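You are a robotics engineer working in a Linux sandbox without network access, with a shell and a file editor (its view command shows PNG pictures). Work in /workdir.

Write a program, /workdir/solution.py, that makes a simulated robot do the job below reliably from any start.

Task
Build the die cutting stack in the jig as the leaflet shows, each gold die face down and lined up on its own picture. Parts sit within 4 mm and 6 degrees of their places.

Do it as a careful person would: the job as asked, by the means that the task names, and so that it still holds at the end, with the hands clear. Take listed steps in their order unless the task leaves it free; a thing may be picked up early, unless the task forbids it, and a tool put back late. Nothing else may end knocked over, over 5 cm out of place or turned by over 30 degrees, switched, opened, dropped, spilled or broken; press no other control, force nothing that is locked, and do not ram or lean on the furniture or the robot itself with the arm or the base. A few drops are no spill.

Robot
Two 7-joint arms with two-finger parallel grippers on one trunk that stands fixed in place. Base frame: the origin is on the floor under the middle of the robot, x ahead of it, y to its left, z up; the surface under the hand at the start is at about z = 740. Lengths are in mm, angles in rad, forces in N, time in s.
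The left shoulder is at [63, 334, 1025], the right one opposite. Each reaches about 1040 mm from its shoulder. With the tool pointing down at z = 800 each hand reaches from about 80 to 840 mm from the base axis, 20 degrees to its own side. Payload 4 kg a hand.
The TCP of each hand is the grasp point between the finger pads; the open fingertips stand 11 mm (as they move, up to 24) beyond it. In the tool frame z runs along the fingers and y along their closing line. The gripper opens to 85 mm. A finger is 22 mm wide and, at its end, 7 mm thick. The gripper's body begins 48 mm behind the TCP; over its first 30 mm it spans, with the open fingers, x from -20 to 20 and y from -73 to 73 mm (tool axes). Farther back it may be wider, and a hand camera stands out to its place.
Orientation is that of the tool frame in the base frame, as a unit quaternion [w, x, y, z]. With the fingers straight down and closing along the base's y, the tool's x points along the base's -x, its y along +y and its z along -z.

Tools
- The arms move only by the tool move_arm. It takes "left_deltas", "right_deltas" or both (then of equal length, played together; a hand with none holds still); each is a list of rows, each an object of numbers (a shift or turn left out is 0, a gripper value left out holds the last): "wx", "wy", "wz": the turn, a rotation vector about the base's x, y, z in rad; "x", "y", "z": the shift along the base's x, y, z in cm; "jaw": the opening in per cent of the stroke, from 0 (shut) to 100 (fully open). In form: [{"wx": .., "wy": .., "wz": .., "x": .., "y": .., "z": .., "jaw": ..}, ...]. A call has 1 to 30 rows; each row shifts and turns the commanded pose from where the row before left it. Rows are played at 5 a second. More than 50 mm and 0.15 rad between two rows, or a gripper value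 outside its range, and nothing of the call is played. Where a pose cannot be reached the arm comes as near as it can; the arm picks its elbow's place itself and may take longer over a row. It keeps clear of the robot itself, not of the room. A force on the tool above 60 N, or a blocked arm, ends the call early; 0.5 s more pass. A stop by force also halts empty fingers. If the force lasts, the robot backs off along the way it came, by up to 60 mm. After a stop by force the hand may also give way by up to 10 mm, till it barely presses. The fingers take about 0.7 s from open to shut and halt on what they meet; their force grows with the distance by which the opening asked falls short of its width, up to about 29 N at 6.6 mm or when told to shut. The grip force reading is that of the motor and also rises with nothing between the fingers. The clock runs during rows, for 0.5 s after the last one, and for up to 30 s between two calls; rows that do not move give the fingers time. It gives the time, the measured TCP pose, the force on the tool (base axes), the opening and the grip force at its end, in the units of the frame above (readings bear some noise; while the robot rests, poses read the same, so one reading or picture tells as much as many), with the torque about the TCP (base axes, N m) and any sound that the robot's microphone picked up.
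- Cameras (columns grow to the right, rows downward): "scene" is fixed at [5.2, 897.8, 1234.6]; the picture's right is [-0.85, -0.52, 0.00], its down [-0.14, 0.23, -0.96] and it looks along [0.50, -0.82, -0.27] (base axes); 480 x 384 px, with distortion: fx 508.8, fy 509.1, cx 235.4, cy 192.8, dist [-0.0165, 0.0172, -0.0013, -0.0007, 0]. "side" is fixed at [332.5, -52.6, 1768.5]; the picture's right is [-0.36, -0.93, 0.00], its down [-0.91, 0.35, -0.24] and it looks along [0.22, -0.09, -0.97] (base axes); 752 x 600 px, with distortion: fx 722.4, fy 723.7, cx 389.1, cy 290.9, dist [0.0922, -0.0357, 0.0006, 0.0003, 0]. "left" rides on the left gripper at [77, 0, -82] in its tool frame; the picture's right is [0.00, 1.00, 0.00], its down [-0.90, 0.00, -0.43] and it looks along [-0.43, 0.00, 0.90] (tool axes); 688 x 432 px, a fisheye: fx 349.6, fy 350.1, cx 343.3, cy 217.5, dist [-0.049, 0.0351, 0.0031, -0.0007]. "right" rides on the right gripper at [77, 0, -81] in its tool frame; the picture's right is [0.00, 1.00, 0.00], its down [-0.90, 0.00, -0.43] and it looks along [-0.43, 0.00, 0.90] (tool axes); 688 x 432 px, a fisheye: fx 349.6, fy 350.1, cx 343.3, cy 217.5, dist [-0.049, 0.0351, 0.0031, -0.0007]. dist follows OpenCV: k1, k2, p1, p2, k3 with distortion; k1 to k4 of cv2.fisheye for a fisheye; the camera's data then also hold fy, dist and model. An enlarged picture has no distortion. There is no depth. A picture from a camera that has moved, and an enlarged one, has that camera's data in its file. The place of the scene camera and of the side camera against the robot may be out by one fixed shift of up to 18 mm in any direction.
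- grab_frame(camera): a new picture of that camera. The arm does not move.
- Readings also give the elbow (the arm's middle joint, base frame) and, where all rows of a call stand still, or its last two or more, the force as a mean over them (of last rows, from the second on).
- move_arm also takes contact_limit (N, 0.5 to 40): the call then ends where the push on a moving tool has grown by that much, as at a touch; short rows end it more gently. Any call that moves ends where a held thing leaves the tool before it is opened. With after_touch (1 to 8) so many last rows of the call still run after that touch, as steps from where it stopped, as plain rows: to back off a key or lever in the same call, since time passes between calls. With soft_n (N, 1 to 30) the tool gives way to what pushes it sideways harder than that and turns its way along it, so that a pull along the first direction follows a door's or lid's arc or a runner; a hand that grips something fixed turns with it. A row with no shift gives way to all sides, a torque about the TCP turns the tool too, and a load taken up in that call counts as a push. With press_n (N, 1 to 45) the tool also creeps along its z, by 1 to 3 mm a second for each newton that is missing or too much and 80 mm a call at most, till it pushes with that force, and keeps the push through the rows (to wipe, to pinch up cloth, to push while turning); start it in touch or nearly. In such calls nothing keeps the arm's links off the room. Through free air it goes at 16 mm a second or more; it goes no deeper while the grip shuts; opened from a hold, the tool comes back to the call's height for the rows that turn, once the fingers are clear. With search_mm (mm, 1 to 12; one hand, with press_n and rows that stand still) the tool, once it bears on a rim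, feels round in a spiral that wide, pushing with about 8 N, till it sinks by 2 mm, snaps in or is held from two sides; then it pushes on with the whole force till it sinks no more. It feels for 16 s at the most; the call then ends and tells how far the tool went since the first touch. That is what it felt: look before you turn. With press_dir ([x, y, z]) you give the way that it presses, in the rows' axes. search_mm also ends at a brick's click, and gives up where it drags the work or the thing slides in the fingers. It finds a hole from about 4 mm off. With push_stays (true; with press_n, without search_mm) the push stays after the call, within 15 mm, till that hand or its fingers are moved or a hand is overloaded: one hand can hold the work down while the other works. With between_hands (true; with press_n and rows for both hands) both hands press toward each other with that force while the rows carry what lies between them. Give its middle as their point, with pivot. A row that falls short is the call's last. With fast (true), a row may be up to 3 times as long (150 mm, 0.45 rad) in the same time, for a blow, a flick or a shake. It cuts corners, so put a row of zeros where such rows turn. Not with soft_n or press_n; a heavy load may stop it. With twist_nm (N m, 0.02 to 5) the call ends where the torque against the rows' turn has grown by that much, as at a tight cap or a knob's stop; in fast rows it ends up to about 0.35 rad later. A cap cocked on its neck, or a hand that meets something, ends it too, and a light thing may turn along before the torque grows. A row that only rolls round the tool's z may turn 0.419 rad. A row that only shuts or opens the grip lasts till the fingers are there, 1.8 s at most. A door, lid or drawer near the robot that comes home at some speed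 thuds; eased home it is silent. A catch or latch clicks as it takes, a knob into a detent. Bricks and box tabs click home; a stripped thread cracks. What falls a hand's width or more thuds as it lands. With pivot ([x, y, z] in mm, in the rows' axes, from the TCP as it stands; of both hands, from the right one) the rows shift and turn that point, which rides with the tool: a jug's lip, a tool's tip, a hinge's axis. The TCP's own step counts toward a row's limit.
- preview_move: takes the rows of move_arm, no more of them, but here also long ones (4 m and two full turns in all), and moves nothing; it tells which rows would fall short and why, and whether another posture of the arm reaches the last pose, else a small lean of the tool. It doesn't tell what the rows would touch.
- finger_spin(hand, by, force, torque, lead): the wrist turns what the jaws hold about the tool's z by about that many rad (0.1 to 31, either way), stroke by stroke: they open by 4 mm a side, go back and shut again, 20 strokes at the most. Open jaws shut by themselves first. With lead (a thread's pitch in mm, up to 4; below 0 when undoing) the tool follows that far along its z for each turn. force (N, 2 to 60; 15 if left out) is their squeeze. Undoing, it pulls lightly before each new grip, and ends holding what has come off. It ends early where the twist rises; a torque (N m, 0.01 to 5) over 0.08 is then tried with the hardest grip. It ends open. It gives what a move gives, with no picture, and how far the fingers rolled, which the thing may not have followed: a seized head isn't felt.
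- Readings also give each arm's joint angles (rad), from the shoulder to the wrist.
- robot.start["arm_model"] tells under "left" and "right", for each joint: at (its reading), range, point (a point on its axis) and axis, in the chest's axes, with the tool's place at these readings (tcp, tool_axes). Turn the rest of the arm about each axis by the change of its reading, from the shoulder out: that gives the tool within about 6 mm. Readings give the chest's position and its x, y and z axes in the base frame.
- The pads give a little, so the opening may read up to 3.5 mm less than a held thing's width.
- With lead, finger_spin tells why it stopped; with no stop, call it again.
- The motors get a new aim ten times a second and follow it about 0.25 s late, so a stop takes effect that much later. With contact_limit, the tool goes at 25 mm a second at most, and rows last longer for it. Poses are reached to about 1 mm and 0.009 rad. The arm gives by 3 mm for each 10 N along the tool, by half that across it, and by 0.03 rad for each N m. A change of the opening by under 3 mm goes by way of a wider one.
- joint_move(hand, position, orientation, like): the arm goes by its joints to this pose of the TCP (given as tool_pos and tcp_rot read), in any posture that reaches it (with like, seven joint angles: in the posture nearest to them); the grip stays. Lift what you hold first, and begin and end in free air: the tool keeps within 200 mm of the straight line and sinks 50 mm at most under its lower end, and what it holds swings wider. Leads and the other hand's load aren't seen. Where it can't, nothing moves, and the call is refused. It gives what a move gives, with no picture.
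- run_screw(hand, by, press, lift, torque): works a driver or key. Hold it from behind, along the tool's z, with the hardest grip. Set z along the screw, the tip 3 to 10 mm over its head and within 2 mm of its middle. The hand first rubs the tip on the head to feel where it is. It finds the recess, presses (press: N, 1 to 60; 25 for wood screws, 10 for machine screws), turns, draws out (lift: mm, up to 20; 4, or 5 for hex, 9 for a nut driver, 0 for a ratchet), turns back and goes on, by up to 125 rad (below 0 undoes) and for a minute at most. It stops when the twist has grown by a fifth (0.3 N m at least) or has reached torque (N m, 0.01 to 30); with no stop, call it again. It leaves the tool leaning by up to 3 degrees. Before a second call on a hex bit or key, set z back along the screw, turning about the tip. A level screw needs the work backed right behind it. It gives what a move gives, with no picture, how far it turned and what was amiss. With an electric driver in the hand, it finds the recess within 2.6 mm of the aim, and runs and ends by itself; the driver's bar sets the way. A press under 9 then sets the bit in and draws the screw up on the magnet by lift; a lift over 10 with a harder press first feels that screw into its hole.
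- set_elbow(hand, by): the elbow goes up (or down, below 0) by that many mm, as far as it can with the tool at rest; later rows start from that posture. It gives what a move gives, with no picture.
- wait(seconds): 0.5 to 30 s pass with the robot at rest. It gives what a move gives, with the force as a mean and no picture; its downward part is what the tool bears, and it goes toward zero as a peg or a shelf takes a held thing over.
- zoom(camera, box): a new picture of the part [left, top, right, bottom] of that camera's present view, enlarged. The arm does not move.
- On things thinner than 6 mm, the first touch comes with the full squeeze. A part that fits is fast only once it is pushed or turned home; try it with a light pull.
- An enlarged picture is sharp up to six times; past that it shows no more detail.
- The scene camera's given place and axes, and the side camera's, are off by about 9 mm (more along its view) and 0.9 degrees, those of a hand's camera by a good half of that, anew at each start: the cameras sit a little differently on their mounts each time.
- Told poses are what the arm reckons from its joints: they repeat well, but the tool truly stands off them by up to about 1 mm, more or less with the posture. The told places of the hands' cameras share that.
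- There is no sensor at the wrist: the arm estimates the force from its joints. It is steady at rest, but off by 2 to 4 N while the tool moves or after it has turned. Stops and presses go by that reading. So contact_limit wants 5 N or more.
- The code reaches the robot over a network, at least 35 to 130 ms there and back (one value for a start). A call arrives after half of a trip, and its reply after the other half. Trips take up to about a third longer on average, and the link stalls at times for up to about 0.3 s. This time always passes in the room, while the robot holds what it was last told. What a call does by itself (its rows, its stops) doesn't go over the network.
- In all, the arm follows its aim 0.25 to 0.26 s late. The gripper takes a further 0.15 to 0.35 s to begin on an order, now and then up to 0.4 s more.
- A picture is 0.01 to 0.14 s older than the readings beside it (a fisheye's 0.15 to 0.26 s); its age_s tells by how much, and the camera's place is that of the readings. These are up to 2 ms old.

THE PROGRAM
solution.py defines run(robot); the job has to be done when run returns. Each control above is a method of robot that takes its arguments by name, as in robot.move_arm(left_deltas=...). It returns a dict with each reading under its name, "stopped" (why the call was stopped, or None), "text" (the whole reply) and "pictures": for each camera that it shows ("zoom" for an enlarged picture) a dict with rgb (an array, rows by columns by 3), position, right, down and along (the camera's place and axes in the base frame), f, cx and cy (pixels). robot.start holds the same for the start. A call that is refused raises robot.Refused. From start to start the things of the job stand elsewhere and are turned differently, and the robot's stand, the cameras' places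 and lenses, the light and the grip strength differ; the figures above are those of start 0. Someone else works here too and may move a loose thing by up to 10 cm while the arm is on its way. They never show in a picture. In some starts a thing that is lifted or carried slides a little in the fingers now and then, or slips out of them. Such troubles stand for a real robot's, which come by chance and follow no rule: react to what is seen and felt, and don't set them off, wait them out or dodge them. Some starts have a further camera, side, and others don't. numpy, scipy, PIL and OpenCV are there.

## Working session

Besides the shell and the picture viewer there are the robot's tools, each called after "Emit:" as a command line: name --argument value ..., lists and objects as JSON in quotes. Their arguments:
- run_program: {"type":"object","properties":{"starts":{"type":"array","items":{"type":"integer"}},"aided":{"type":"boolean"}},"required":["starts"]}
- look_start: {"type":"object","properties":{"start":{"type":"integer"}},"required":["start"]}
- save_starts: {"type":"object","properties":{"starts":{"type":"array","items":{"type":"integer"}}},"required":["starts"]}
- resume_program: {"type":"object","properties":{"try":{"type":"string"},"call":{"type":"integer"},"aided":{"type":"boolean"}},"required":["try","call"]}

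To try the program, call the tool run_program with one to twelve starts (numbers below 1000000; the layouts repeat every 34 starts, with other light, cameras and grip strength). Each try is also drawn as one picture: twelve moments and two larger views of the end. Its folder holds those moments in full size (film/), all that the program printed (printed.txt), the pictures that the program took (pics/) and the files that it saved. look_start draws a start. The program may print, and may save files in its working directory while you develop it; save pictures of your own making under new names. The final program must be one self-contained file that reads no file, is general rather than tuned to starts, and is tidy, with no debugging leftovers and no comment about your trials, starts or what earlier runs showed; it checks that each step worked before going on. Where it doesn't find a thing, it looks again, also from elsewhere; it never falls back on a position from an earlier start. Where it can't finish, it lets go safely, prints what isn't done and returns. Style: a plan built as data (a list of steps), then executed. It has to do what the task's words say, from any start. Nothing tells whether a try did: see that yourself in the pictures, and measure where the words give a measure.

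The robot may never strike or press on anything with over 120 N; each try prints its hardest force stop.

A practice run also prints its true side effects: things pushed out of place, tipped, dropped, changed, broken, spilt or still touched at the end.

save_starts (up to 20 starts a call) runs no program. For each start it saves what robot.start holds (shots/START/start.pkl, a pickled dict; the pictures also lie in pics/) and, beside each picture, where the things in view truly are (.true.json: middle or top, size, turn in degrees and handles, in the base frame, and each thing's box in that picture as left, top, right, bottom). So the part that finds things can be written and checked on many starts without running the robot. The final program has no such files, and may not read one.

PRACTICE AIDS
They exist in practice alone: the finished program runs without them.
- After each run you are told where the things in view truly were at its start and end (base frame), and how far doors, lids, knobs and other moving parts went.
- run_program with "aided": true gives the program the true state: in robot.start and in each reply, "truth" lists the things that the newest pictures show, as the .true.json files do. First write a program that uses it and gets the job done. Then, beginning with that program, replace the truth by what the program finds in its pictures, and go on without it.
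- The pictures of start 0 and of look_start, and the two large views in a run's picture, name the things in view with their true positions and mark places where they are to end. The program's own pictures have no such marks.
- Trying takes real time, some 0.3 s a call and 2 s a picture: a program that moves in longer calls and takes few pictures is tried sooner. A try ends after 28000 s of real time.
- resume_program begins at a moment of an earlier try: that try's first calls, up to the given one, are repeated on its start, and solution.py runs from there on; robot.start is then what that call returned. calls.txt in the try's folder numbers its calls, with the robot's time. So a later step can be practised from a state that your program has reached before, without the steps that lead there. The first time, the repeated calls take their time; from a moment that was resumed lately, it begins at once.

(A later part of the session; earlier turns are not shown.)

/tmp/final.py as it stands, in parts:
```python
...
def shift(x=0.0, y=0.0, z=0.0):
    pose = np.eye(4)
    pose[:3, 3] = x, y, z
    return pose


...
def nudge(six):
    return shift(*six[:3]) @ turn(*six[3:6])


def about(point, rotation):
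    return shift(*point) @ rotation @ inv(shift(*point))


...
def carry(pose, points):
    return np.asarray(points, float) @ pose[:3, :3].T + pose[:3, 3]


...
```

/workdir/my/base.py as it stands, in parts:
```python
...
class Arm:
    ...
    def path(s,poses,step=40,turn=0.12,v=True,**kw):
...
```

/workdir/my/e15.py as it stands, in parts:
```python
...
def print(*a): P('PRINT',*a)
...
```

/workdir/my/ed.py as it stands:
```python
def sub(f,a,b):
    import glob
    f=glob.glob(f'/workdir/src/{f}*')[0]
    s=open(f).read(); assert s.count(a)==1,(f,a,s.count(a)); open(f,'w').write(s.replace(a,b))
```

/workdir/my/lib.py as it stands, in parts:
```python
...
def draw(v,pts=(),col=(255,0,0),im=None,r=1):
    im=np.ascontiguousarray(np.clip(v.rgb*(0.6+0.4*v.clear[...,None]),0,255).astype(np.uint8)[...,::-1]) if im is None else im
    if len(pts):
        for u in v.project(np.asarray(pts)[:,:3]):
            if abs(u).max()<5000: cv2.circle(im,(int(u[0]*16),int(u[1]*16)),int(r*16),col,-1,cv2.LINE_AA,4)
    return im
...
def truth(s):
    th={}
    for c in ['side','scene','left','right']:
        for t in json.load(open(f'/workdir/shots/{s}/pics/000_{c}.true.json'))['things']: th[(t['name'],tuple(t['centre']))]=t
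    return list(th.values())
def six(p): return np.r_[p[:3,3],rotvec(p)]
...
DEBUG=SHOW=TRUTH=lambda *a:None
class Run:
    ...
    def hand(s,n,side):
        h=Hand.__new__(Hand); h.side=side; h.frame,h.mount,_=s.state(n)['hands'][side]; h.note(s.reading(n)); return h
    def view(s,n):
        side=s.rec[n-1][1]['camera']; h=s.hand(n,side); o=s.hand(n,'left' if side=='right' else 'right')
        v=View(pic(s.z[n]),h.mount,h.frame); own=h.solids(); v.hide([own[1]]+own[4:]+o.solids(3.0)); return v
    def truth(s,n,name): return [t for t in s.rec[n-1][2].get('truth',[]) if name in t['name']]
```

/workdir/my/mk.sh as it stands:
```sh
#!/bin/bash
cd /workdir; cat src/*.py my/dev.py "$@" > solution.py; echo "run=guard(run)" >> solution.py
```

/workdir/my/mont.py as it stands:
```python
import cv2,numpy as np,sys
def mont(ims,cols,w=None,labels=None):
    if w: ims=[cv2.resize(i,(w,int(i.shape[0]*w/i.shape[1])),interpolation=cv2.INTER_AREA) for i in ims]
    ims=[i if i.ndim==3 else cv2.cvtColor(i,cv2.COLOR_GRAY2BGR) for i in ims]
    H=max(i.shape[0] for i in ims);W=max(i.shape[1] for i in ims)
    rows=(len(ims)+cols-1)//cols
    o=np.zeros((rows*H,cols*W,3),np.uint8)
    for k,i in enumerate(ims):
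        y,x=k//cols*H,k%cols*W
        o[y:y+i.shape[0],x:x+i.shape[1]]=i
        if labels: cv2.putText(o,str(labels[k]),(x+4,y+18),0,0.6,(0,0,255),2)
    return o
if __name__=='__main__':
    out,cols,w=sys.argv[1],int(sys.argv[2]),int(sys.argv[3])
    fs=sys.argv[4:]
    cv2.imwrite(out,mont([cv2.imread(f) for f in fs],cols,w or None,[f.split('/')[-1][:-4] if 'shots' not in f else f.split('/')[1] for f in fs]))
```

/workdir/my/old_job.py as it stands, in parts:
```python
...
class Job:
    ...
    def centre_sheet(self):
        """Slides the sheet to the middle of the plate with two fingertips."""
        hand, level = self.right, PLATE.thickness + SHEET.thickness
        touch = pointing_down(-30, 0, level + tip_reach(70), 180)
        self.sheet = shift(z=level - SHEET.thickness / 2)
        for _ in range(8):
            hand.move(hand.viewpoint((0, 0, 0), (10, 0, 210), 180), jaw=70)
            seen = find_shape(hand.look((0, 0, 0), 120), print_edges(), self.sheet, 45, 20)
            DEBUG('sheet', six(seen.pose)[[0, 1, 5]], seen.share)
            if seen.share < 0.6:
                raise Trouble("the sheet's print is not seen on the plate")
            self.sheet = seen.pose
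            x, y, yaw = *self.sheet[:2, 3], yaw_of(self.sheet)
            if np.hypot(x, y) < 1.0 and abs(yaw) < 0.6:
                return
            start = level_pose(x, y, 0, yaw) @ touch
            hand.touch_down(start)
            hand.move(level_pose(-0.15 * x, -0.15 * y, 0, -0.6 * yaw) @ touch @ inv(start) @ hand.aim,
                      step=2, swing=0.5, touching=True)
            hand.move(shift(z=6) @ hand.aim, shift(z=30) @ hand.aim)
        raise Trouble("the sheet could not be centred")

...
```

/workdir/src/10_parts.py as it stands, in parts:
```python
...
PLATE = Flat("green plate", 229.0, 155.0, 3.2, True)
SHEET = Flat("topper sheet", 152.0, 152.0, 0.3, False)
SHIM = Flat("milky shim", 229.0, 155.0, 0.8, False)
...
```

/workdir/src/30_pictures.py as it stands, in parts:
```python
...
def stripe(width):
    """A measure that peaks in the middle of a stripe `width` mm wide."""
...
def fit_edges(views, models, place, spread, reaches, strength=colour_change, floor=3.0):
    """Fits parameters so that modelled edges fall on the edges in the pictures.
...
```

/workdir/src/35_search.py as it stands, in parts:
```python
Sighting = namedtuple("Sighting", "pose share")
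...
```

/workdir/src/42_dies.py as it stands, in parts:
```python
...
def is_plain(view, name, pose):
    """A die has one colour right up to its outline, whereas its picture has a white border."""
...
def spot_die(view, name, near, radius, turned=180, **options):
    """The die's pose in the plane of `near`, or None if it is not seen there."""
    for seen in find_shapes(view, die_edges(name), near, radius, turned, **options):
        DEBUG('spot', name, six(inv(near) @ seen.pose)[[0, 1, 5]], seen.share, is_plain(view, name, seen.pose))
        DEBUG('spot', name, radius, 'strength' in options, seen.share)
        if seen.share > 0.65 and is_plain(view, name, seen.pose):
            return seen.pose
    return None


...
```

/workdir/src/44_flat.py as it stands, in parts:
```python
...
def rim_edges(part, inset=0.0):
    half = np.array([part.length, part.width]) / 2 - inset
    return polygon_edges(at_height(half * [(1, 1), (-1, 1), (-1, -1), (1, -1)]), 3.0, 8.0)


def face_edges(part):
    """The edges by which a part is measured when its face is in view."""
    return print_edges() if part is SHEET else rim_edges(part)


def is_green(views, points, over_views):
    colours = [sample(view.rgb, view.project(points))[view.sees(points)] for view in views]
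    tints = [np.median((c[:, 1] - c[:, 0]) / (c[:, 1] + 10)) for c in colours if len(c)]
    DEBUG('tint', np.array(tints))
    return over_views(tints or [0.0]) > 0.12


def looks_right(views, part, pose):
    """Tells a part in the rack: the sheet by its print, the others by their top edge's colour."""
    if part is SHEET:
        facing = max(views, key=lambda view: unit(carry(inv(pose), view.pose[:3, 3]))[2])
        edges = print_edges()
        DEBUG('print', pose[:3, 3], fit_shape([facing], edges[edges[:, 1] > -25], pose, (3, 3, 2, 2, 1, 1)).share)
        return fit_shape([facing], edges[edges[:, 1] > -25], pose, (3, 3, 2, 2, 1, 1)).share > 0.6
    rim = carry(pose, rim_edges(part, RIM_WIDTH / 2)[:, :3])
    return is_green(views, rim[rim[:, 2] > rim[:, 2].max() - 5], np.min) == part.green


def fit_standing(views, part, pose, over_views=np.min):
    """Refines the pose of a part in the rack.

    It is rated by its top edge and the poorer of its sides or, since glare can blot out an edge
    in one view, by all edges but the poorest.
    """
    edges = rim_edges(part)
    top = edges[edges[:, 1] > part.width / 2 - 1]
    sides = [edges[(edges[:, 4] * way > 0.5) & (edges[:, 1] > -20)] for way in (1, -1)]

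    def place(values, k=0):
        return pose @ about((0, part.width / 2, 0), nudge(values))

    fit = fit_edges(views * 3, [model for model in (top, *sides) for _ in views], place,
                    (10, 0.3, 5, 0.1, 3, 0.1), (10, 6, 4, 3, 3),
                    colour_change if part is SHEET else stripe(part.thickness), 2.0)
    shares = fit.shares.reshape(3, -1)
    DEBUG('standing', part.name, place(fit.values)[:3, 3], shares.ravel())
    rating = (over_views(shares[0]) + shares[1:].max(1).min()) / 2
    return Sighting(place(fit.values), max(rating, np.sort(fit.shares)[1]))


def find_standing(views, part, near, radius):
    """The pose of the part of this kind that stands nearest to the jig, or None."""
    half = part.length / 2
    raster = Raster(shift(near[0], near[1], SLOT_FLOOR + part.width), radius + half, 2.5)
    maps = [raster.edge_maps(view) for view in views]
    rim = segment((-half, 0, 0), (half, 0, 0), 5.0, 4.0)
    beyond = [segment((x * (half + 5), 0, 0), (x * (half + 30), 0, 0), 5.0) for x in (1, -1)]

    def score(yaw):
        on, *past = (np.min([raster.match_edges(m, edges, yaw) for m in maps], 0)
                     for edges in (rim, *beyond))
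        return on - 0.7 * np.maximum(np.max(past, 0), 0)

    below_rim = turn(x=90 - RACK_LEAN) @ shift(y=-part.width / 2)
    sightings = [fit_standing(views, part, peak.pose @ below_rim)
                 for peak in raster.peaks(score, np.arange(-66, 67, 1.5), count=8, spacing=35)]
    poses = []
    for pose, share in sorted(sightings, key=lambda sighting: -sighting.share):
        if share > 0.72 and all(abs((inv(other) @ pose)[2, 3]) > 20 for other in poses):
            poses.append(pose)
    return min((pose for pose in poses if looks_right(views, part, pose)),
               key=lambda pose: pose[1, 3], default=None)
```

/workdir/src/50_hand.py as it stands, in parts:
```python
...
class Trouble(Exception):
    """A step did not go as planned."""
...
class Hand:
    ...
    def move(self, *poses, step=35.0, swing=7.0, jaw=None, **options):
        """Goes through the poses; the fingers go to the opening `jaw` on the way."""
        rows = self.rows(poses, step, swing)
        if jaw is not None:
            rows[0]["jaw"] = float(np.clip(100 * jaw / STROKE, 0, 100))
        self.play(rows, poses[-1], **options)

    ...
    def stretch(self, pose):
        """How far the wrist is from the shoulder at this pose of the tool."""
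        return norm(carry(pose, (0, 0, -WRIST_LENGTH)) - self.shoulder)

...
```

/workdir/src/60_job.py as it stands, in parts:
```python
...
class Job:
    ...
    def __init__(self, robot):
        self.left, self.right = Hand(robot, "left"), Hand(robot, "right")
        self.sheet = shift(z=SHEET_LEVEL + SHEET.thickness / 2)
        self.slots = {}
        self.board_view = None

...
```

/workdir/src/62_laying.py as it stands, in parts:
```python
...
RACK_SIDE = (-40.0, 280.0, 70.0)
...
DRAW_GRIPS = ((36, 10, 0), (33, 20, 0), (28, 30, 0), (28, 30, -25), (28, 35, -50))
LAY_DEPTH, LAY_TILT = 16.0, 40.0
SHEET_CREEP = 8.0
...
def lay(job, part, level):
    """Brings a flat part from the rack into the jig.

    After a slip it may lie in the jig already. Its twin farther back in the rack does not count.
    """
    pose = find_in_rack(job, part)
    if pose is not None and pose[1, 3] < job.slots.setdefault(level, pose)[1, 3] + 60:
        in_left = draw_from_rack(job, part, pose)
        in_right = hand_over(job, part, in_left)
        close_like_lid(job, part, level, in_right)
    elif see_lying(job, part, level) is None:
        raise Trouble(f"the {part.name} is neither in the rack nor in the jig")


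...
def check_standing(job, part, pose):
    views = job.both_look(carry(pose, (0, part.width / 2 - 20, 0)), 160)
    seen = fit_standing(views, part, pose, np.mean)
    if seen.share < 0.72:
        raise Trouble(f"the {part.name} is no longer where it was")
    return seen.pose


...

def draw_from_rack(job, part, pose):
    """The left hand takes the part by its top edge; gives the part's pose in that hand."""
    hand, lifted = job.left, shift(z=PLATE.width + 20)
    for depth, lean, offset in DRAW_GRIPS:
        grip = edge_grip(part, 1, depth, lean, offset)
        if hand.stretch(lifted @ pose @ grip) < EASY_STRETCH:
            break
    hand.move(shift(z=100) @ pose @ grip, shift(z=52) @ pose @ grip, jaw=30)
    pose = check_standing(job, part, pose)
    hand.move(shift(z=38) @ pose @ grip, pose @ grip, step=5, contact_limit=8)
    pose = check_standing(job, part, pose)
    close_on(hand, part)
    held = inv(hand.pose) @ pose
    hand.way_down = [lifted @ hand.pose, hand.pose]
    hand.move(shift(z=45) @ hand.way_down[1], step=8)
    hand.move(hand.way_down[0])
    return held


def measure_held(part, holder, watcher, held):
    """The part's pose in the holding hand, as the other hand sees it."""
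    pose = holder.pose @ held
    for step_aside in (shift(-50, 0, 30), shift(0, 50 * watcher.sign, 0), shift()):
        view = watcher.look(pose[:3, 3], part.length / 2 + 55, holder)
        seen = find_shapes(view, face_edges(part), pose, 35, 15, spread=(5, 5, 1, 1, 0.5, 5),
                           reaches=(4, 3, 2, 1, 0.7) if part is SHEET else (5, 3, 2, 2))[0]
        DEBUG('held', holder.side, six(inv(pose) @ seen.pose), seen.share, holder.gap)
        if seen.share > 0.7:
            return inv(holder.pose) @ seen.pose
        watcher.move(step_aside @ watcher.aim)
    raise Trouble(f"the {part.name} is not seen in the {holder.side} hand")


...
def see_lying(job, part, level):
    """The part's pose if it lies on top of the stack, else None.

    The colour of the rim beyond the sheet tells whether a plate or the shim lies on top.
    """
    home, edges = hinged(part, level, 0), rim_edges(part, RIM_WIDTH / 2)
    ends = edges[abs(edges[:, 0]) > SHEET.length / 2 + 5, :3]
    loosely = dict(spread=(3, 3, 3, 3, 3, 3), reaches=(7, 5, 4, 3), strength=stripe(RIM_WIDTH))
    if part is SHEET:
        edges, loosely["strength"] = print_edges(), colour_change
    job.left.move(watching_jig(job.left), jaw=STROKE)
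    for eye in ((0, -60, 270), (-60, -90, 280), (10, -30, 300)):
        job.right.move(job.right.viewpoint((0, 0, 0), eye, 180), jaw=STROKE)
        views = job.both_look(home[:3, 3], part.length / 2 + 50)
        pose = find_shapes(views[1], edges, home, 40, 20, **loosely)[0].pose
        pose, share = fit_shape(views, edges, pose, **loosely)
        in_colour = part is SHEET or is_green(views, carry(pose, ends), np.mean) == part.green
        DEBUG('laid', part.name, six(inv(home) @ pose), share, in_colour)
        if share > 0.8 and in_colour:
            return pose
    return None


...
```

```bash
cd /workdir && cat > my/t.py <<'E'
import sys; sys.path.insert(0,'my')
from ed import sub
sub('44','def is_green(views, points, over_views):','def is_green(views, points):')
sub('44','return over_views(tints or [0.0]) > 0.12','return np.mean(tints or [0.0]) > 0.12')
sub('44','max() - 5], np.min) ==','max() - 5]) ==')
sub('62','carry(pose, ends), np.mean)','carry(pose, ends))')
sub('62','''    if seen.share < 0.72:
        raise Trouble(f"the {part.name} is no longer''','''    if seen.share < 0.65:
        raise Trouble(f"the {part.name} is no longer''')
sub('42','''        DEBUG('spot', name, six(inv(near) @ seen.pose)[[0, 1, 5]], seen.share, is_plain(view, name, seen.pose))
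''','')
E
python3 my/t.py; cat > my/t_stand.py <<'E'
import sys; sys.path.insert(0,'my')
from lib import *
cv2.setNumThreads(1); N=0
for i,d in enumerate(sorted(glob.glob('runs/0*_start*'))):
    if int(d[5:8]) not in (32,34,35,36,43,46,48,49) or i%2!=int(sys.argv[1]): continue
    R=Run(d[5:]); c={}; s=int(d.split('start')[1])%34
    for l in open(d+'/log.txt'):
        w=l.split()
        if len(w)>3 and w[1]=='standing' and w[3]!='sheet': c[(int(w[0]),w[3])]=c.get((int(w[0]),w[3]),0)+1
    for (n,p),k in c.items():
        if k<2: continue
        part=PLATE if p=='plate' else SHIM; pose=find_standing([R.view(n-1),R.view(n)],part,RACK_SIDE,230); N+=1
        T=sorted([np.array(t['centre']) for t in truth(s) if ('green' if p=='plate' else 'shim') in t['name']],key=lambda c:c[1])
        if pose is None: print(d[5:],n,p,None,end='; '); continue
        e=norm((R.hand(n,'left').frame@pose)[:3,3]-T[0 if n<70 else -1])
        if e>5: print(d[5:],n,p,'ERR',round(e),end='; ')
print(N)
E
(python3 my/t_stand.py 0 & python3 my/t_stand.py 1; wait) | sed 's/_start/:/g'
```

```text
032:59 255 shim ERR 6; 032:59 287 plate ERR 5; 032:63 266 shim ERR 6; 036:221 36 plate ERR 7; 043:318 272 shim None; 046:365 291 shim ERR 5; 048:1 119 shim ERR 51; 048:1 141 shim None; 048:1 145 shim None; 048:1 149 shim None; 048:25 141 shim None; 048:25 145 shim None; 048:25 149 shim None; 048:5 120 shim None; 048:5 124 shim None; 048:5 128 shim None; 049:444 36 plate ERR 99; 049:444 297 plate ERR 164; 148
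032:62 87 plate ERR 99; 036:222 290 shim ERR 7; 043:323 36 plate ERR 8; 043:323 363 plate ERR 11; 046:344 292 shim None; 046:344 296 shim None; 046:344 300 shim None; 046:344 322 shim None; 046:344 326 shim None; 046:344 330 shim None; 046:344 352 shim None; 046:344 356 shim None; 046:344 360 shim None; 046:344 382 shim None; 046:344 386 shim None; 046:344 390 shim None; 048:10 169 plate None; 048:10 173 plate None; 048:10 177 plate None; 048:16 120 shim None; 048:16 124 shim None; 048:16 128 shim None; 048:22 149 plate None; 048:22 153 plate None; 048:22 157 plate None; 048:28 36 plate None; 048:28 40 plate None; 048:28 62 plate ERR 99; 048:28 84 plate None; 048:28 88 plate None; 048:28 92 plate None; 048:31 119 shim None; 048:31 123 shim None; 048:31 127 shim None; 048:7 36 plate None; 048:7 40 plate None; 048:7 62 plate ERR 101; 048:7 84 plate None; 048:7 88 plate None; 048:7 92 plate None; 049:446 294 shim None; 049:446 298 shim None; 049:446 302 shim ERR 5; 170
```

```bash
cd /workdir && cat > my/t.py <<'E'
import sys; sys.path.insert(0,'my')
import lib
from lib import *
lib.DEBUG=lambda *a: print('  ',*a[1:]) if a[0]=='tint' or a[-1][:2].min()>0.5 else None
ims=[]
for run,n,part in (('049_start444',36,PLATE),('049_start444',297,PLATE),('049_start446',294,SHIM),('049_start446',298,SHIM)):
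    R=Run(run); V=[R.view(n-1),R.view(n)]; print(run,n); p=find_standing(V,part,RACK_SIDE,230)
    if n!=298: ims.append(np.vstack([draw(v,carry(p,rim_edges(part)[::3,:3]) if p is not None else (),(0,0,255))[100:600,60:560] for v in V]))
cv2.imwrite('my/o.jpg',np.hstack(ims))
E
python3 my/t.py
```

```text
049_start444 36
   green plate [ 50.14 246.64  37.52] [1.   1.   1.   1.   0.07 0.1 ]
   green plate [ 39.91 345.9   37.22] [0.99 1.   1.   0.97 1.   1.  ]
   green plate [ 45.56 296.78  37.44] [1.   1.   1.   0.83 1.   1.  ]
   green plate [ 93.42 252.47  37.47] [0.89 0.82 0.   0.   0.13 0.  ]
   green plate [ 69.85 349.77  37.28] [0.86 0.86 0.   0.6  0.87 0.07]
   green plate [ 16.76 292.9   37.46] [0.9 0.9 1.  0.9 0.  0. ]
   green plate [ 76.11 200.73  37.55] [0.72 0.78 0.5  0.   0.53 0.57]
   green plate [ 83.82 301.62  37.48] [0.88 0.83 0.33 0.27 1.   0.  ]
   [-0.05 -0.  ]
   [0.35 0.36]
049_start444 297
   green plate [ 52.74 182.8   37.18] [1. 1. 1. 1. 1. 1.]
   green plate [ 84.39 184.94  37.22] [0.93 0.94 0.56 0.   0.57 0.27]
   green plate [ 32.61 182.3   37.26] [0.94 0.93 0.33 0.   0.27 0.  ]
   green plate [130.7  187.21  37.33] [0.96 0.9  0.   0.   0.   0.03]
   green plate [-16.99 179.34  37.52] [0.72 0.69 0.2  0.1  0.1  0.07]
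   green plate [165.1  186.68  37.31] [0.84 0.93 0.   0.   0.   0.07]
   [0.33 0.37]
049_start446 294
   milky shim [ -1.65 370.21  37.24] [0.71 1.   1.   1.   1.   1.  ]
   milky shim [-18.07 322.97  37.41] [1.   1.   0.63 1.   0.43 0.13]
   milky shim [ 33.3  356.23  37.29] [0.65 0.85 0.   0.   0.1  0.  ]
   milky shim [ 30.46 304.33  37.45] [0.78 0.78 0.   0.   0.2  0.1 ]
   milky shim [-62.1  339.6   37.46] [0.82 0.81 0.23 0.   0.   0.  ]
   [0.37 0.37]
049_start446 298
   milky shim [ -0.94 368.98  37.29] [0.93 1.   0.93 1.   1.   0.97]
   milky shim [-27.83 326.88  37.48] [0.99 0.99 0.   1.   0.   0.  ]
   milky shim [-36.1  382.25  37.48] [0.81 0.85 0.   0.   0.   0.  ]
   milky shim [ 19.42 308.93  37.45] [0.83 0.83 0.   0.   0.97 0.03]
   milky shim [ 34.14 354.63  37.44] [0.83 0.83 0.   0.   0.2  0.  ]
   milky shim [-59.82 339.03  37.47] [0.83 0.82 0.23 0.03 0.   0.  ]
   milky shim [-68.79 395.55  37.56] [0.72 0.68 0.   0.   0.   0.  ]
   [0.29 0.36]
```

View /workdir/my/o.jpg

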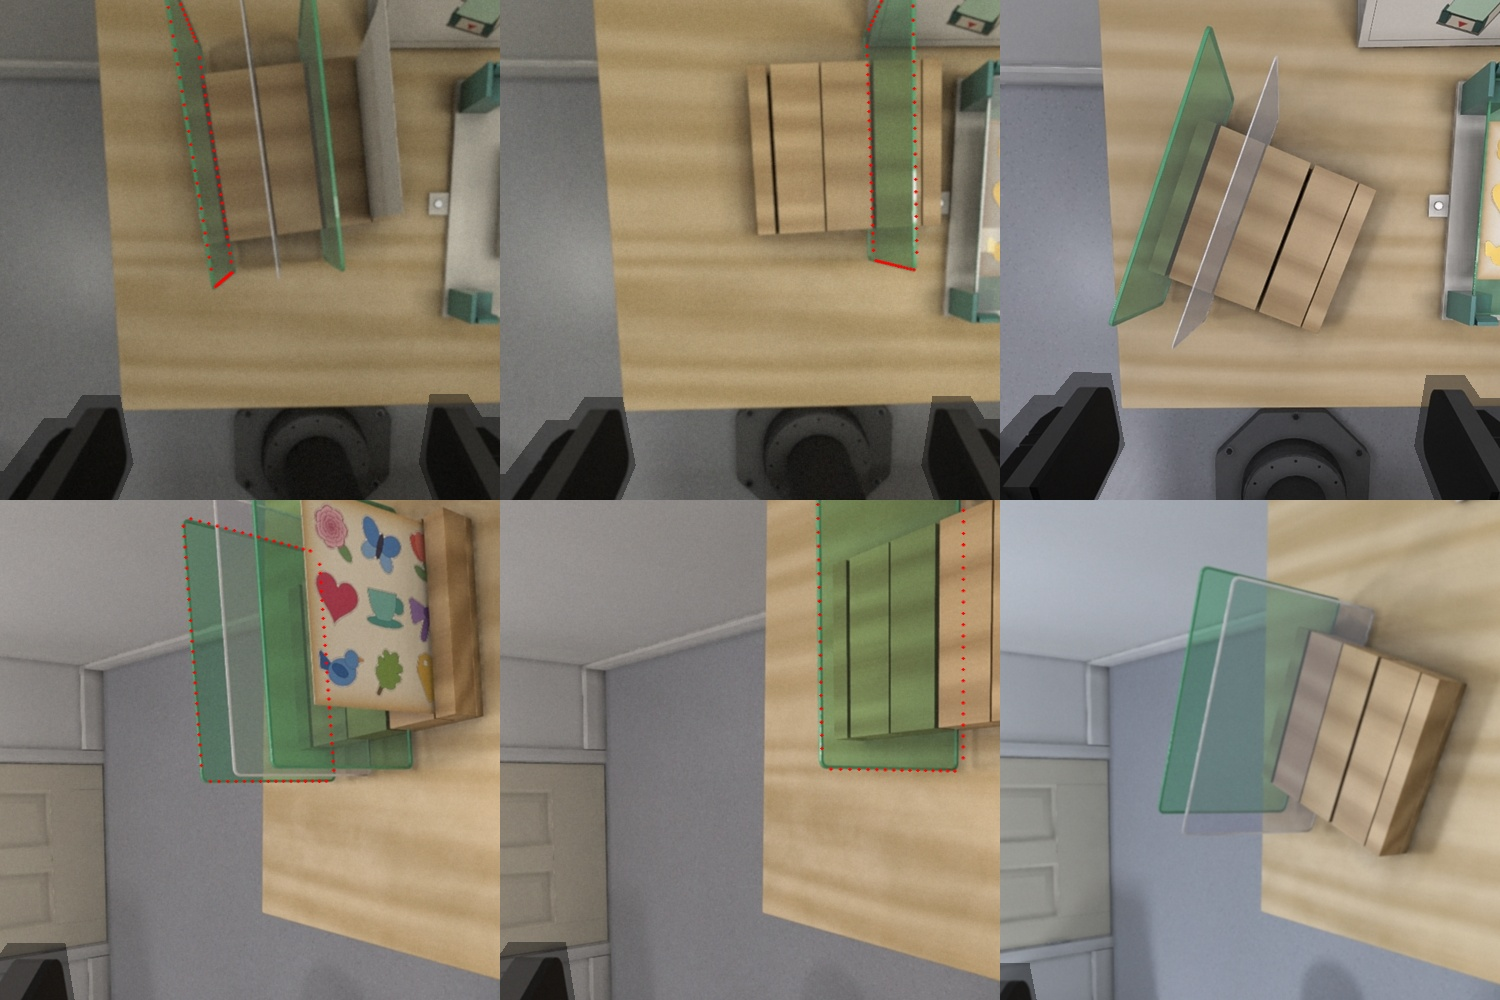

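```bash
cd /workdir && grep "standing" runs/049_start444/log.txt | awk '$1!=p{print; p=$1}' | cut -c1-70; cat > my/t2.py <<'E'
import sys; sys.path.insert(0,'my')
from lib import *
rules={'old':lambda s:(s[0].min()+s[1:].max(1).min())/2,
 'cur':lambda s:max((s[0].min()+s[1:].max(1).min())/2,np.sort(s.ravel())[1]),
 'share':lambda s:np.average(s.mean(1),weights=(2.4,1,1)),'w2':lambda s:np.average(s.mean(1),weights=(2,1,1))}
C=[]; K=[]
for d in sorted(glob.glob('runs/0*_start*')):
    if int(d[5:8]) not in (30,32,34,35,36,43,46,48,49) or d.endswith('444'): continue
    S=pickle.load(open(d+'/states.pkl','rb')); F=S[max(S)]['hands']['left'][0]; c={}
    T=[(t['name'],carry(inv(F),t['centre'])) for t in truth(int(d.split('start')[1])%34) if 'shim' in t['name'] or 'green' in t['name']]
    T.sort(key=lambda t:t[1][1]); seen=set()
    for l in open(d+'/log.txt'):
        w=l.split()
        if l.startswith(('PRINT Trying','DROP')) and 'longer' not in l: break
        if len(w)>3 and w[1]=='standing':
            br=[np.array(x.split(),float) for x in re.findall(r'\[([-\d. e+]*?)\]',l)]
            c.setdefault((int(w[0]),w[3]),[]).append((br[0],br[1].reshape(3,2)))
    for (n,p),v in c.items():
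        if len(v)==1: K.append((d[5:],n,v[0][1]))
        elif p!='sheet': C.append((d[5:],n,p,v,[t[1] for t in T],0 if n<70 else 1 if p=='shim' else 2))
for k,f in rules.items():
    tr=[];gh=[];out=[]
    for run,n,p,v,T,i in C:
        sc=[(f(s),min(norm(q-t) for t in T),norm(q-T[i])) for q,s in v]
        t=max([a for a,b,c in sc if c<13],default=0); tr.append(round(t,2))
        g=max([(a,b) for a,b,c in sc if b>=13],default=(0,0)); gh.append((round(float(g[0]),2),int(g[1])))
        if g[0]>t and g[0]>0.65: out.append((run,n,round(float(t),2),gh[-1]))
    print(k,len(C),'true',np.sort(tr)[:14],'\n  ghosts',sorted(gh)[::-1][:8],'far',sorted(g for g in gh if g[1]>35)[::-1][:6],'\n  outrank',out,'\n  check',np.sort([f(s) for _,_,s in K])[:8])
E
python3 my/t2.py
```

```text
  36 standing green plate [ 50.14 246.64  37.52] [1.   1.   1.   1.   
  39 standing green plate [ 39.65 345.87  36.92] [1.   1.   1.   0.97 
  42 standing green plate [ 39.57 345.95  36.7 ] [1.   1.   1.   0.93 
  74 standing topper sheet [ 91.28 250.47  36.26] [1.   1.   1.   1.  
  77 standing topper sheet [ 58.79 198.2   36.21] [1. 1. 1. 1. 1. 1.]
  80 standing topper sheet [ 59.26 199.3   36.2 ] [1. 1. 1. 1. 1. 1.]
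  264 standing milky shim [ 53.29 247.27  37.27] [0.99 1.   1.   0.9  
  267 standing milky shim [ 45.85 297.73  37.08] [0.92 1.   1.   0.73 
  270 standing milky shim [ 45.85 297.66  37.02] [1.   1.   1.   0.77 
  297 standing green plate [ 52.74 182.8   37.18] [1. 1. 1. 1. 1. 1.]
  300 standing green plate [ 53.4  183.56  37.02] [1.   1.   1.   1.  
  303 standing green plate [ 53.88 183.63  36.92] [1.   1.   1.   0.77
old 287 true [0.   0.   0.5  0.52 0.52 0.53 0.54 0.55 0.56 0.61 0.64 0.68 0.68 0.7 ] 
  ghosts [(0.95, 14), (0.91, 33), (0.89, 44), (0.89, 31), (0.88, 33), (0.83, 38), (0.81, 39), (0.81, 38)] far [(0.89, 44), (0.83, 38), (0.81, 39), (0.81, 38), (0.8, 39), (0.79, 48)] 
  outrank [('030_start53', 36, 0.0, (0.95, 14)), ('048_start19', 36, 0.56, (0.79, 48)), ('049_start19', 36, 0.65, (0.69, 41))] 
  check [0.58 0.59 0.64 0.64 0.64 0.65 0.66 0.67]
cur 287 true [0.   0.   0.5  0.72 0.76 0.77 0.78 0.85 0.85 0.86 0.86 0.87 0.88 0.89] 
  ghosts [(0.95, 14), (0.91, 33), (0.89, 44), (0.89, 31), (0.88, 33), (0.83, 38), (0.81, 39), (0.81, 38)] far [(0.89, 44), (0.83, 38), (0.81, 39), (0.81, 38), (0.8, 39), (0.79, 48)] 
  outrank [('030_start53', 36, 0.0, (0.95, 14))] 
  check [0.58 0.59 0.64 0.65 0.67 0.74 0.75 0.77]
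share 287 true [0.   0.   0.65 0.73 0.73 0.74 0.74 0.75 0.75 0.76 0.76 0.78 0.79 0.8 ] 
  ghosts [(0.85, 14), (0.79, 33), (0.78, 39), (0.78, 33), (0.78, 29), (0.77, 38), (0.76, 40), (0.75, 20)] far [(0.78, 39), (0.77, 38), (0.76, 40), (0.73, 40), (0.73, 38), (0.72, 38)] 
  outrank [('030_start53', 36, 0.0, (0.85, 14)), ('043_start318', 272, 0.0, (0.72, 29))] 
  check [0.7  0.72 0.76 0.76 0.76 0.8  0.8  0.81]
w2 287 true [0.   0.   0.62 0.74 0.75 0.75 0.76 0.76 0.76 0.77 0.77 0.77 0.78 0.79] 
  ghosts [(0.84, 14), (0.78, 33), (0.77, 39), (0.76, 38), (0.76, 33), (0.76, 29), (0.75, 40), (0.73, 25)] far [(0.77, 39), (0.76, 38), (0.75, 40), (0.72, 40), (0.71, 38), (0.7, 41)] 
  outrank [('030_start53', 36, 0.0, (0.84, 14)), ('043_start318', 272, 0.0, (0.71, 29))] 
  check [0.72 0.73 0.75 0.77 0.77 0.79 0.79 0.8 ]
```

```bash
cd /workdir && cat > my/t.py <<'E'
import sys,re; sys.path.insert(0,'my')
from ed import sub
s=open('src/44_flat.py').read()
a=s.index('def fit_standing'); b=s.index('def find_standing')
s=s[:a]+'''def fit_standing(views, part, pose):
    """Refines the pose of a part in the rack on the upper part of its rim."""
    edges = rim_edges(part)

    def place(values, k=0):
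        return pose @ about((0, part.width / 2, 0), nudge(values))

    fit = fit_edges(views, [edges[edges[:, 1] > -20]] * len(views), place,
                    (10, 0.3, 5, 0.1, 3, 0.1), (10, 6, 4, 3, 3),
                    colour_change if part is SHEET else stripe(part.thickness), 2.0)
    DEBUG('standing', part.name, place(fit.values)[:3, 3], fit.shares, fit.share)
    return Sighting(place(fit.values), fit.share)


'''+s[b:]
s=s.replace('if share > 0.72 and all','if share > 0.7 and all')
open('src/44_flat.py','w').write(s)
sub('62','fit_standing(views, part, pose, np.mean)','fit_standing(views, part, pose)')
sub('62','if seen.share < 0.65:','if seen.share < 0.6:')
sub('62','face_edges(part), pose, 35, 15,','face_edges(part), pose, 45, 15,')
sub('62','''    if pose is not None and pose[1, 3] < job.slots.setdefault(level, pose)[1, 3] + 60:
        in_left = draw_from_rack(job, part, pose)
''','''    if pose is not None and pose[1, 3] < job.drawn_at.get(level, np.inf) + 60:
        in_left = grip_in_rack(job, part, pose)
        job.drawn_at[level] = pose[1, 3]
        draw_out(job.left)
''')
sub('60','self.slots = {}','self.drawn_at = {}')
sub('62','def draw_from_rack(job','def grip_in_rack(job')
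sub('62','''    hand, lifted = job.left, shift(z=PLATE.width + 20)
''','''    hand = job.left
''')
sub('62','hand.stretch(lifted @ pose @ grip)','hand.stretch(shift(z=DRAW_HEIGHT) @ pose @ grip)')
sub('62','''    held = inv(hand.pose) @ pose
    hand.way_down = [lifted @ hand.pose, hand.pose]
    hand.move(shift(z=45) @ hand.way_down[1], step=8)
    hand.move(hand.way_down[0])
    return held
''','''    return inv(hand.pose) @ pose


def draw_out(hand):
    """Lifts the part out of its slot, and on till it is above its neighbours."""
    hand.way_down = [shift(z=DRAW_HEIGHT) @ hand.pose, hand.pose]
    hand.move(shift(z=45) @ hand.way_down[1], step=8)
    hand.move(hand.way_down[0])
''')
sub('62','LAY_DEPTH, LAY_TILT =','DRAW_HEIGHT = PLATE.width + 20\nLAY_DEPTH, LAY_TILT =')
E
python3 my/t.py; cat > my/t_stand.py <<'E'
import sys; sys.path.insert(0,'my')
from lib import *
cv2.setNumThreads(1); N=0; K=[]
for i,d in enumerate(sorted(glob.glob('runs/0*_start*'))):
    if int(d[5:8]) not in (32,34,35,36,43,46,49) or i%2!=int(sys.argv[1]): continue
    R=Run(d[5:]); c={}; s=int(d.split('start')[1])%34; pose=None
    for l in open(d+'/log.txt'):
        w=l.split()
        if l.startswith(('PRINT Trying to lay','DROP')) and 'longer' not in l: break
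        if len(w)>3 and w[1]=='standing': c[(int(w[0]),w[3])]=c.get((int(w[0]),w[3]),0)+1
    for (n,p),k in c.items():
        part=dict(plate=PLATE,shim=SHIM,sheet=SHEET)[p]; V=[R.view(n-1),R.view(n)]
        T=sorted([np.array(t['centre']) for t in truth(s) if ('green' if p=='plate' else p) in t['name']],key=lambda c:c[1])[0 if n<70 else -1]
        if k<2:
            if pose is None: continue
            pose,sh=fit_standing(V,part,pose); K.append((round(float(sh),2),d[5:],n,carry(inv(R.hand(n,'left').frame@pose),T))); continue
        pose=find_standing(V,part,RACK_SIDE,230); N+=1
        if pose is None: print(d[5:],n,p,None,end='; '); continue
        e=norm((R.hand(n,'left').frame@pose)[:3,3]-T)
        if e>6: print(d[5:],n,p,'ERR',round(e),end='; ')
print(N); K.sort(key=lambda k:k[0]); print(K[:6]); K.sort(key=lambda k:-abs(k[3][2])); print(K[:5])
E
(python3 my/t_stand.py 0 & python3 my/t_stand.py 1; wait) | sed 's/_start/:/g'
```

```text
032:62 87 plate ERR 99; 036:222 290 shim ERR 7; 043:323 36 plate ERR 9; 049:446 298 shim None; 150
[(0.79, '032:62', 57, array([2.41, 0.76, 2.07])), (0.8, '032:62', 75, array([  0.4 ,   3.2 , -97.65])), (0.81, '036:222', 296, array([-7.16,  0.25,  1.75])), (0.82, '049:446', 305, array([-4.92, -0.36,  1.28])), (0.83, '032:62', 39, array([2.34, 0.49, 1.02])), (0.86, '032:62', 72, array([  1.23,   3.16, -98.42]))]
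[(1.0, '032:62', 90, array([  1.74,   3.29, -98.67])), (0.86, '032:62', 72, array([  1.23,   3.16, -98.42])), (0.91, '032:62', 93, array([  0.47,   3.43, -97.8 ])), (0.8, '032:62', 75, array([  0.4 ,   3.2 , -97.65])), (1.0, '034:110', 268, array([-1.81, -0.17,  5.11]))]
036:221 36 plate ERR 7; 043:318 73 sheet None; 043:318 272 shim ERR 30; 049:444 297 plate ERR 164; 155
[(0.8, '043:324', 273, array([-8.48, -1.14,  2.05])), (0.8, '049:19', 318, array([-1.1 , -0.04,  1.26])), (0.8, '049:19', 321, array([-0.79, -0.  ,  1.32])), (0.81, '049:19', 39, array([ 0.53, -0.05,  1.01])), (0.81, '049:19', 42, array([ 0.69, -0.  ,  0.96])), (0.82, '046:365', 327, array([-4.5 , -0.71,  2.82]))]
[(1.0, '049:444', 303, array([  -4.97,    4.76, -163.28])), (0.95, '049:444', 300, array([  -8.62,    4.69, -162.88])), (1.0, '049:450', 288, array([-0.63,  1.09,  4.37])), (0.99, '049:450', 291, array([-0.66,  1.27,  4.03])), (0.93, '043:314', 285, array([ 2.24, -0.05,  4.02]))]
```

```bash
cd /workdir && cat > my/t.py <<'E'
import sys; sys.path.insert(0,'my')
import lib
from lib import *
lib.DEBUG=lambda *a: print('  ',*a)
ims=[]
for run,n,part in (('043_start318',73,SHEET),('043_start318',272,SHIM)):
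    R=Run(run); V=[R.view(n-1),R.view(n)]; print(run,n); p=find_standing(V,part,RACK_SIDE,230)
    ims+=[draw(v,carry(p,rim_edges(part)[::3,:3]) if p is not None else (),(0,0,255))[150:550,130:530] for v in V]
cv2.imwrite('my/o.jpg',np.hstack(ims))
E
python3 my/t.py
```

```text
043_start318 73
   standing topper sheet [-86.37 342.82  36.08] [0.95 0.47] 0.7122641509433962
   standing topper sheet [-21.25 320.2   35.97] [0.98 0.74] 0.8584905660377359
   standing topper sheet [-51.58 277.01  36.19] [0.98 0.45] 0.7169811320754716
   standing topper sheet [-98.42 294.76  36.31] [0.98 0.48] 0.7311320754716981
   standing topper sheet [-127.94  304.89   36.16] [0.98 0.51] 0.7452830188679245
   standing topper sheet [-104.08  187.3    35.79] [0.78 0.77] 0.7783018867924528
   standing topper sheet [-115.67  354.29   35.98] [0.66 0.52] 0.589622641509434
   standing topper sheet [-63.57 171.68  35.94] [0.62 0.55] 0.5849056603773585
   print [-21.25 320.2   35.97] 0.05345911949685535
   print [-104.08  187.3    35.79] 0.13836477987421383
   print [-127.94  304.89   36.16] 0.11320754716981132
043_start318 272
   standing milky shim [-59.65 332.29  37.28] [0.93 0.98] 0.9545454545454546
   standing milky shim [-98.33 292.41  37.23] [0.8  0.54] 0.6666666666666666
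   standing milky shim [-47.81 273.83  37.24] [0.71 0.73] 0.7234848484848485
   standing milky shim [-134.04  306.63   37.21] [0.65 0.4 ] 0.5265151515151515
   standing milky shim [-89.84 343.37  37.39] [0.48 0.62] 0.553030303030303
   standing milky shim [-18.74 312.86  37.56] [0.49 0.44] 0.4659090909090909
   standing milky shim [-126.68  351.43   37.74] [0.35 0.38] 0.36363636363636365
   standing milky shim [-162.99  317.15   37.24] [0.36 0.32] 0.3409090909090909
   tint [0.36 0.29]
   tint [-0.04  0.01]
```

View /workdir/my/o.jpg

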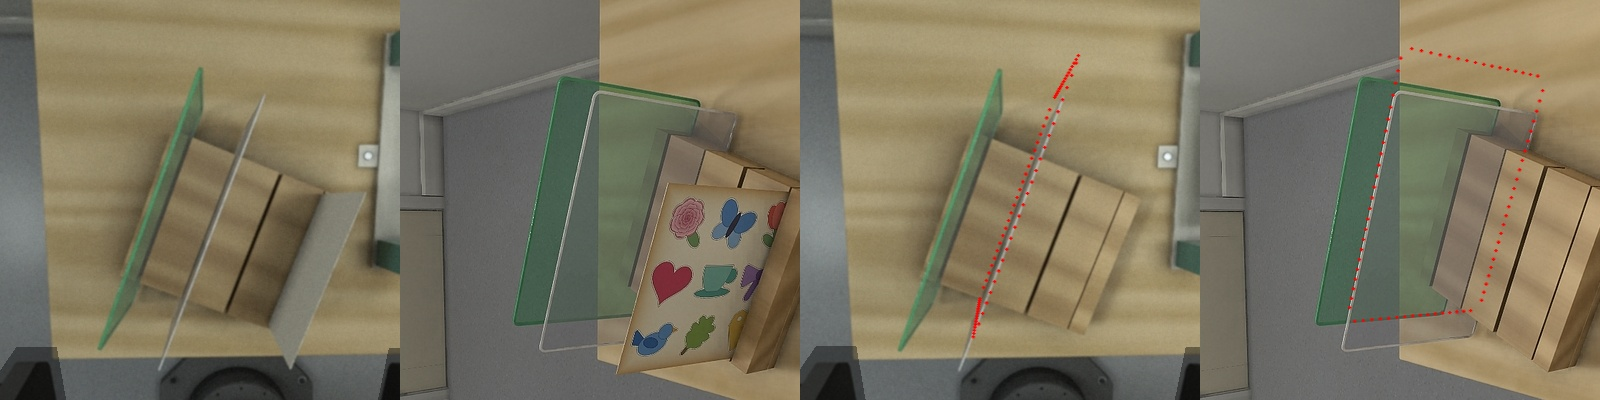

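```bash
cd /workdir && sed -i 's/count=8, spacing=35)\]/count=30, spacing=15)]/' src/44_flat.py && time (python3 my/t_stand.py 0 & python3 my/t_stand.py 1; wait) | sed 's/_start/:/g' | grep -v '^\['
```

```text
032:62 87 plate ERR 99; 036:222 290 shim ERR 7; 043:323 36 plate ERR 9; 049:446 298 shim None; 150
036:221 36 plate ERR 7; 049:444 297 plate ERR 164; 155
real	6m13.034s
user	12m7.735s
sys	0m1.793s
```

```bash
cd /workdir && cp -r src old/src_050 && my/mk.sh
```

```text
(no output)
```

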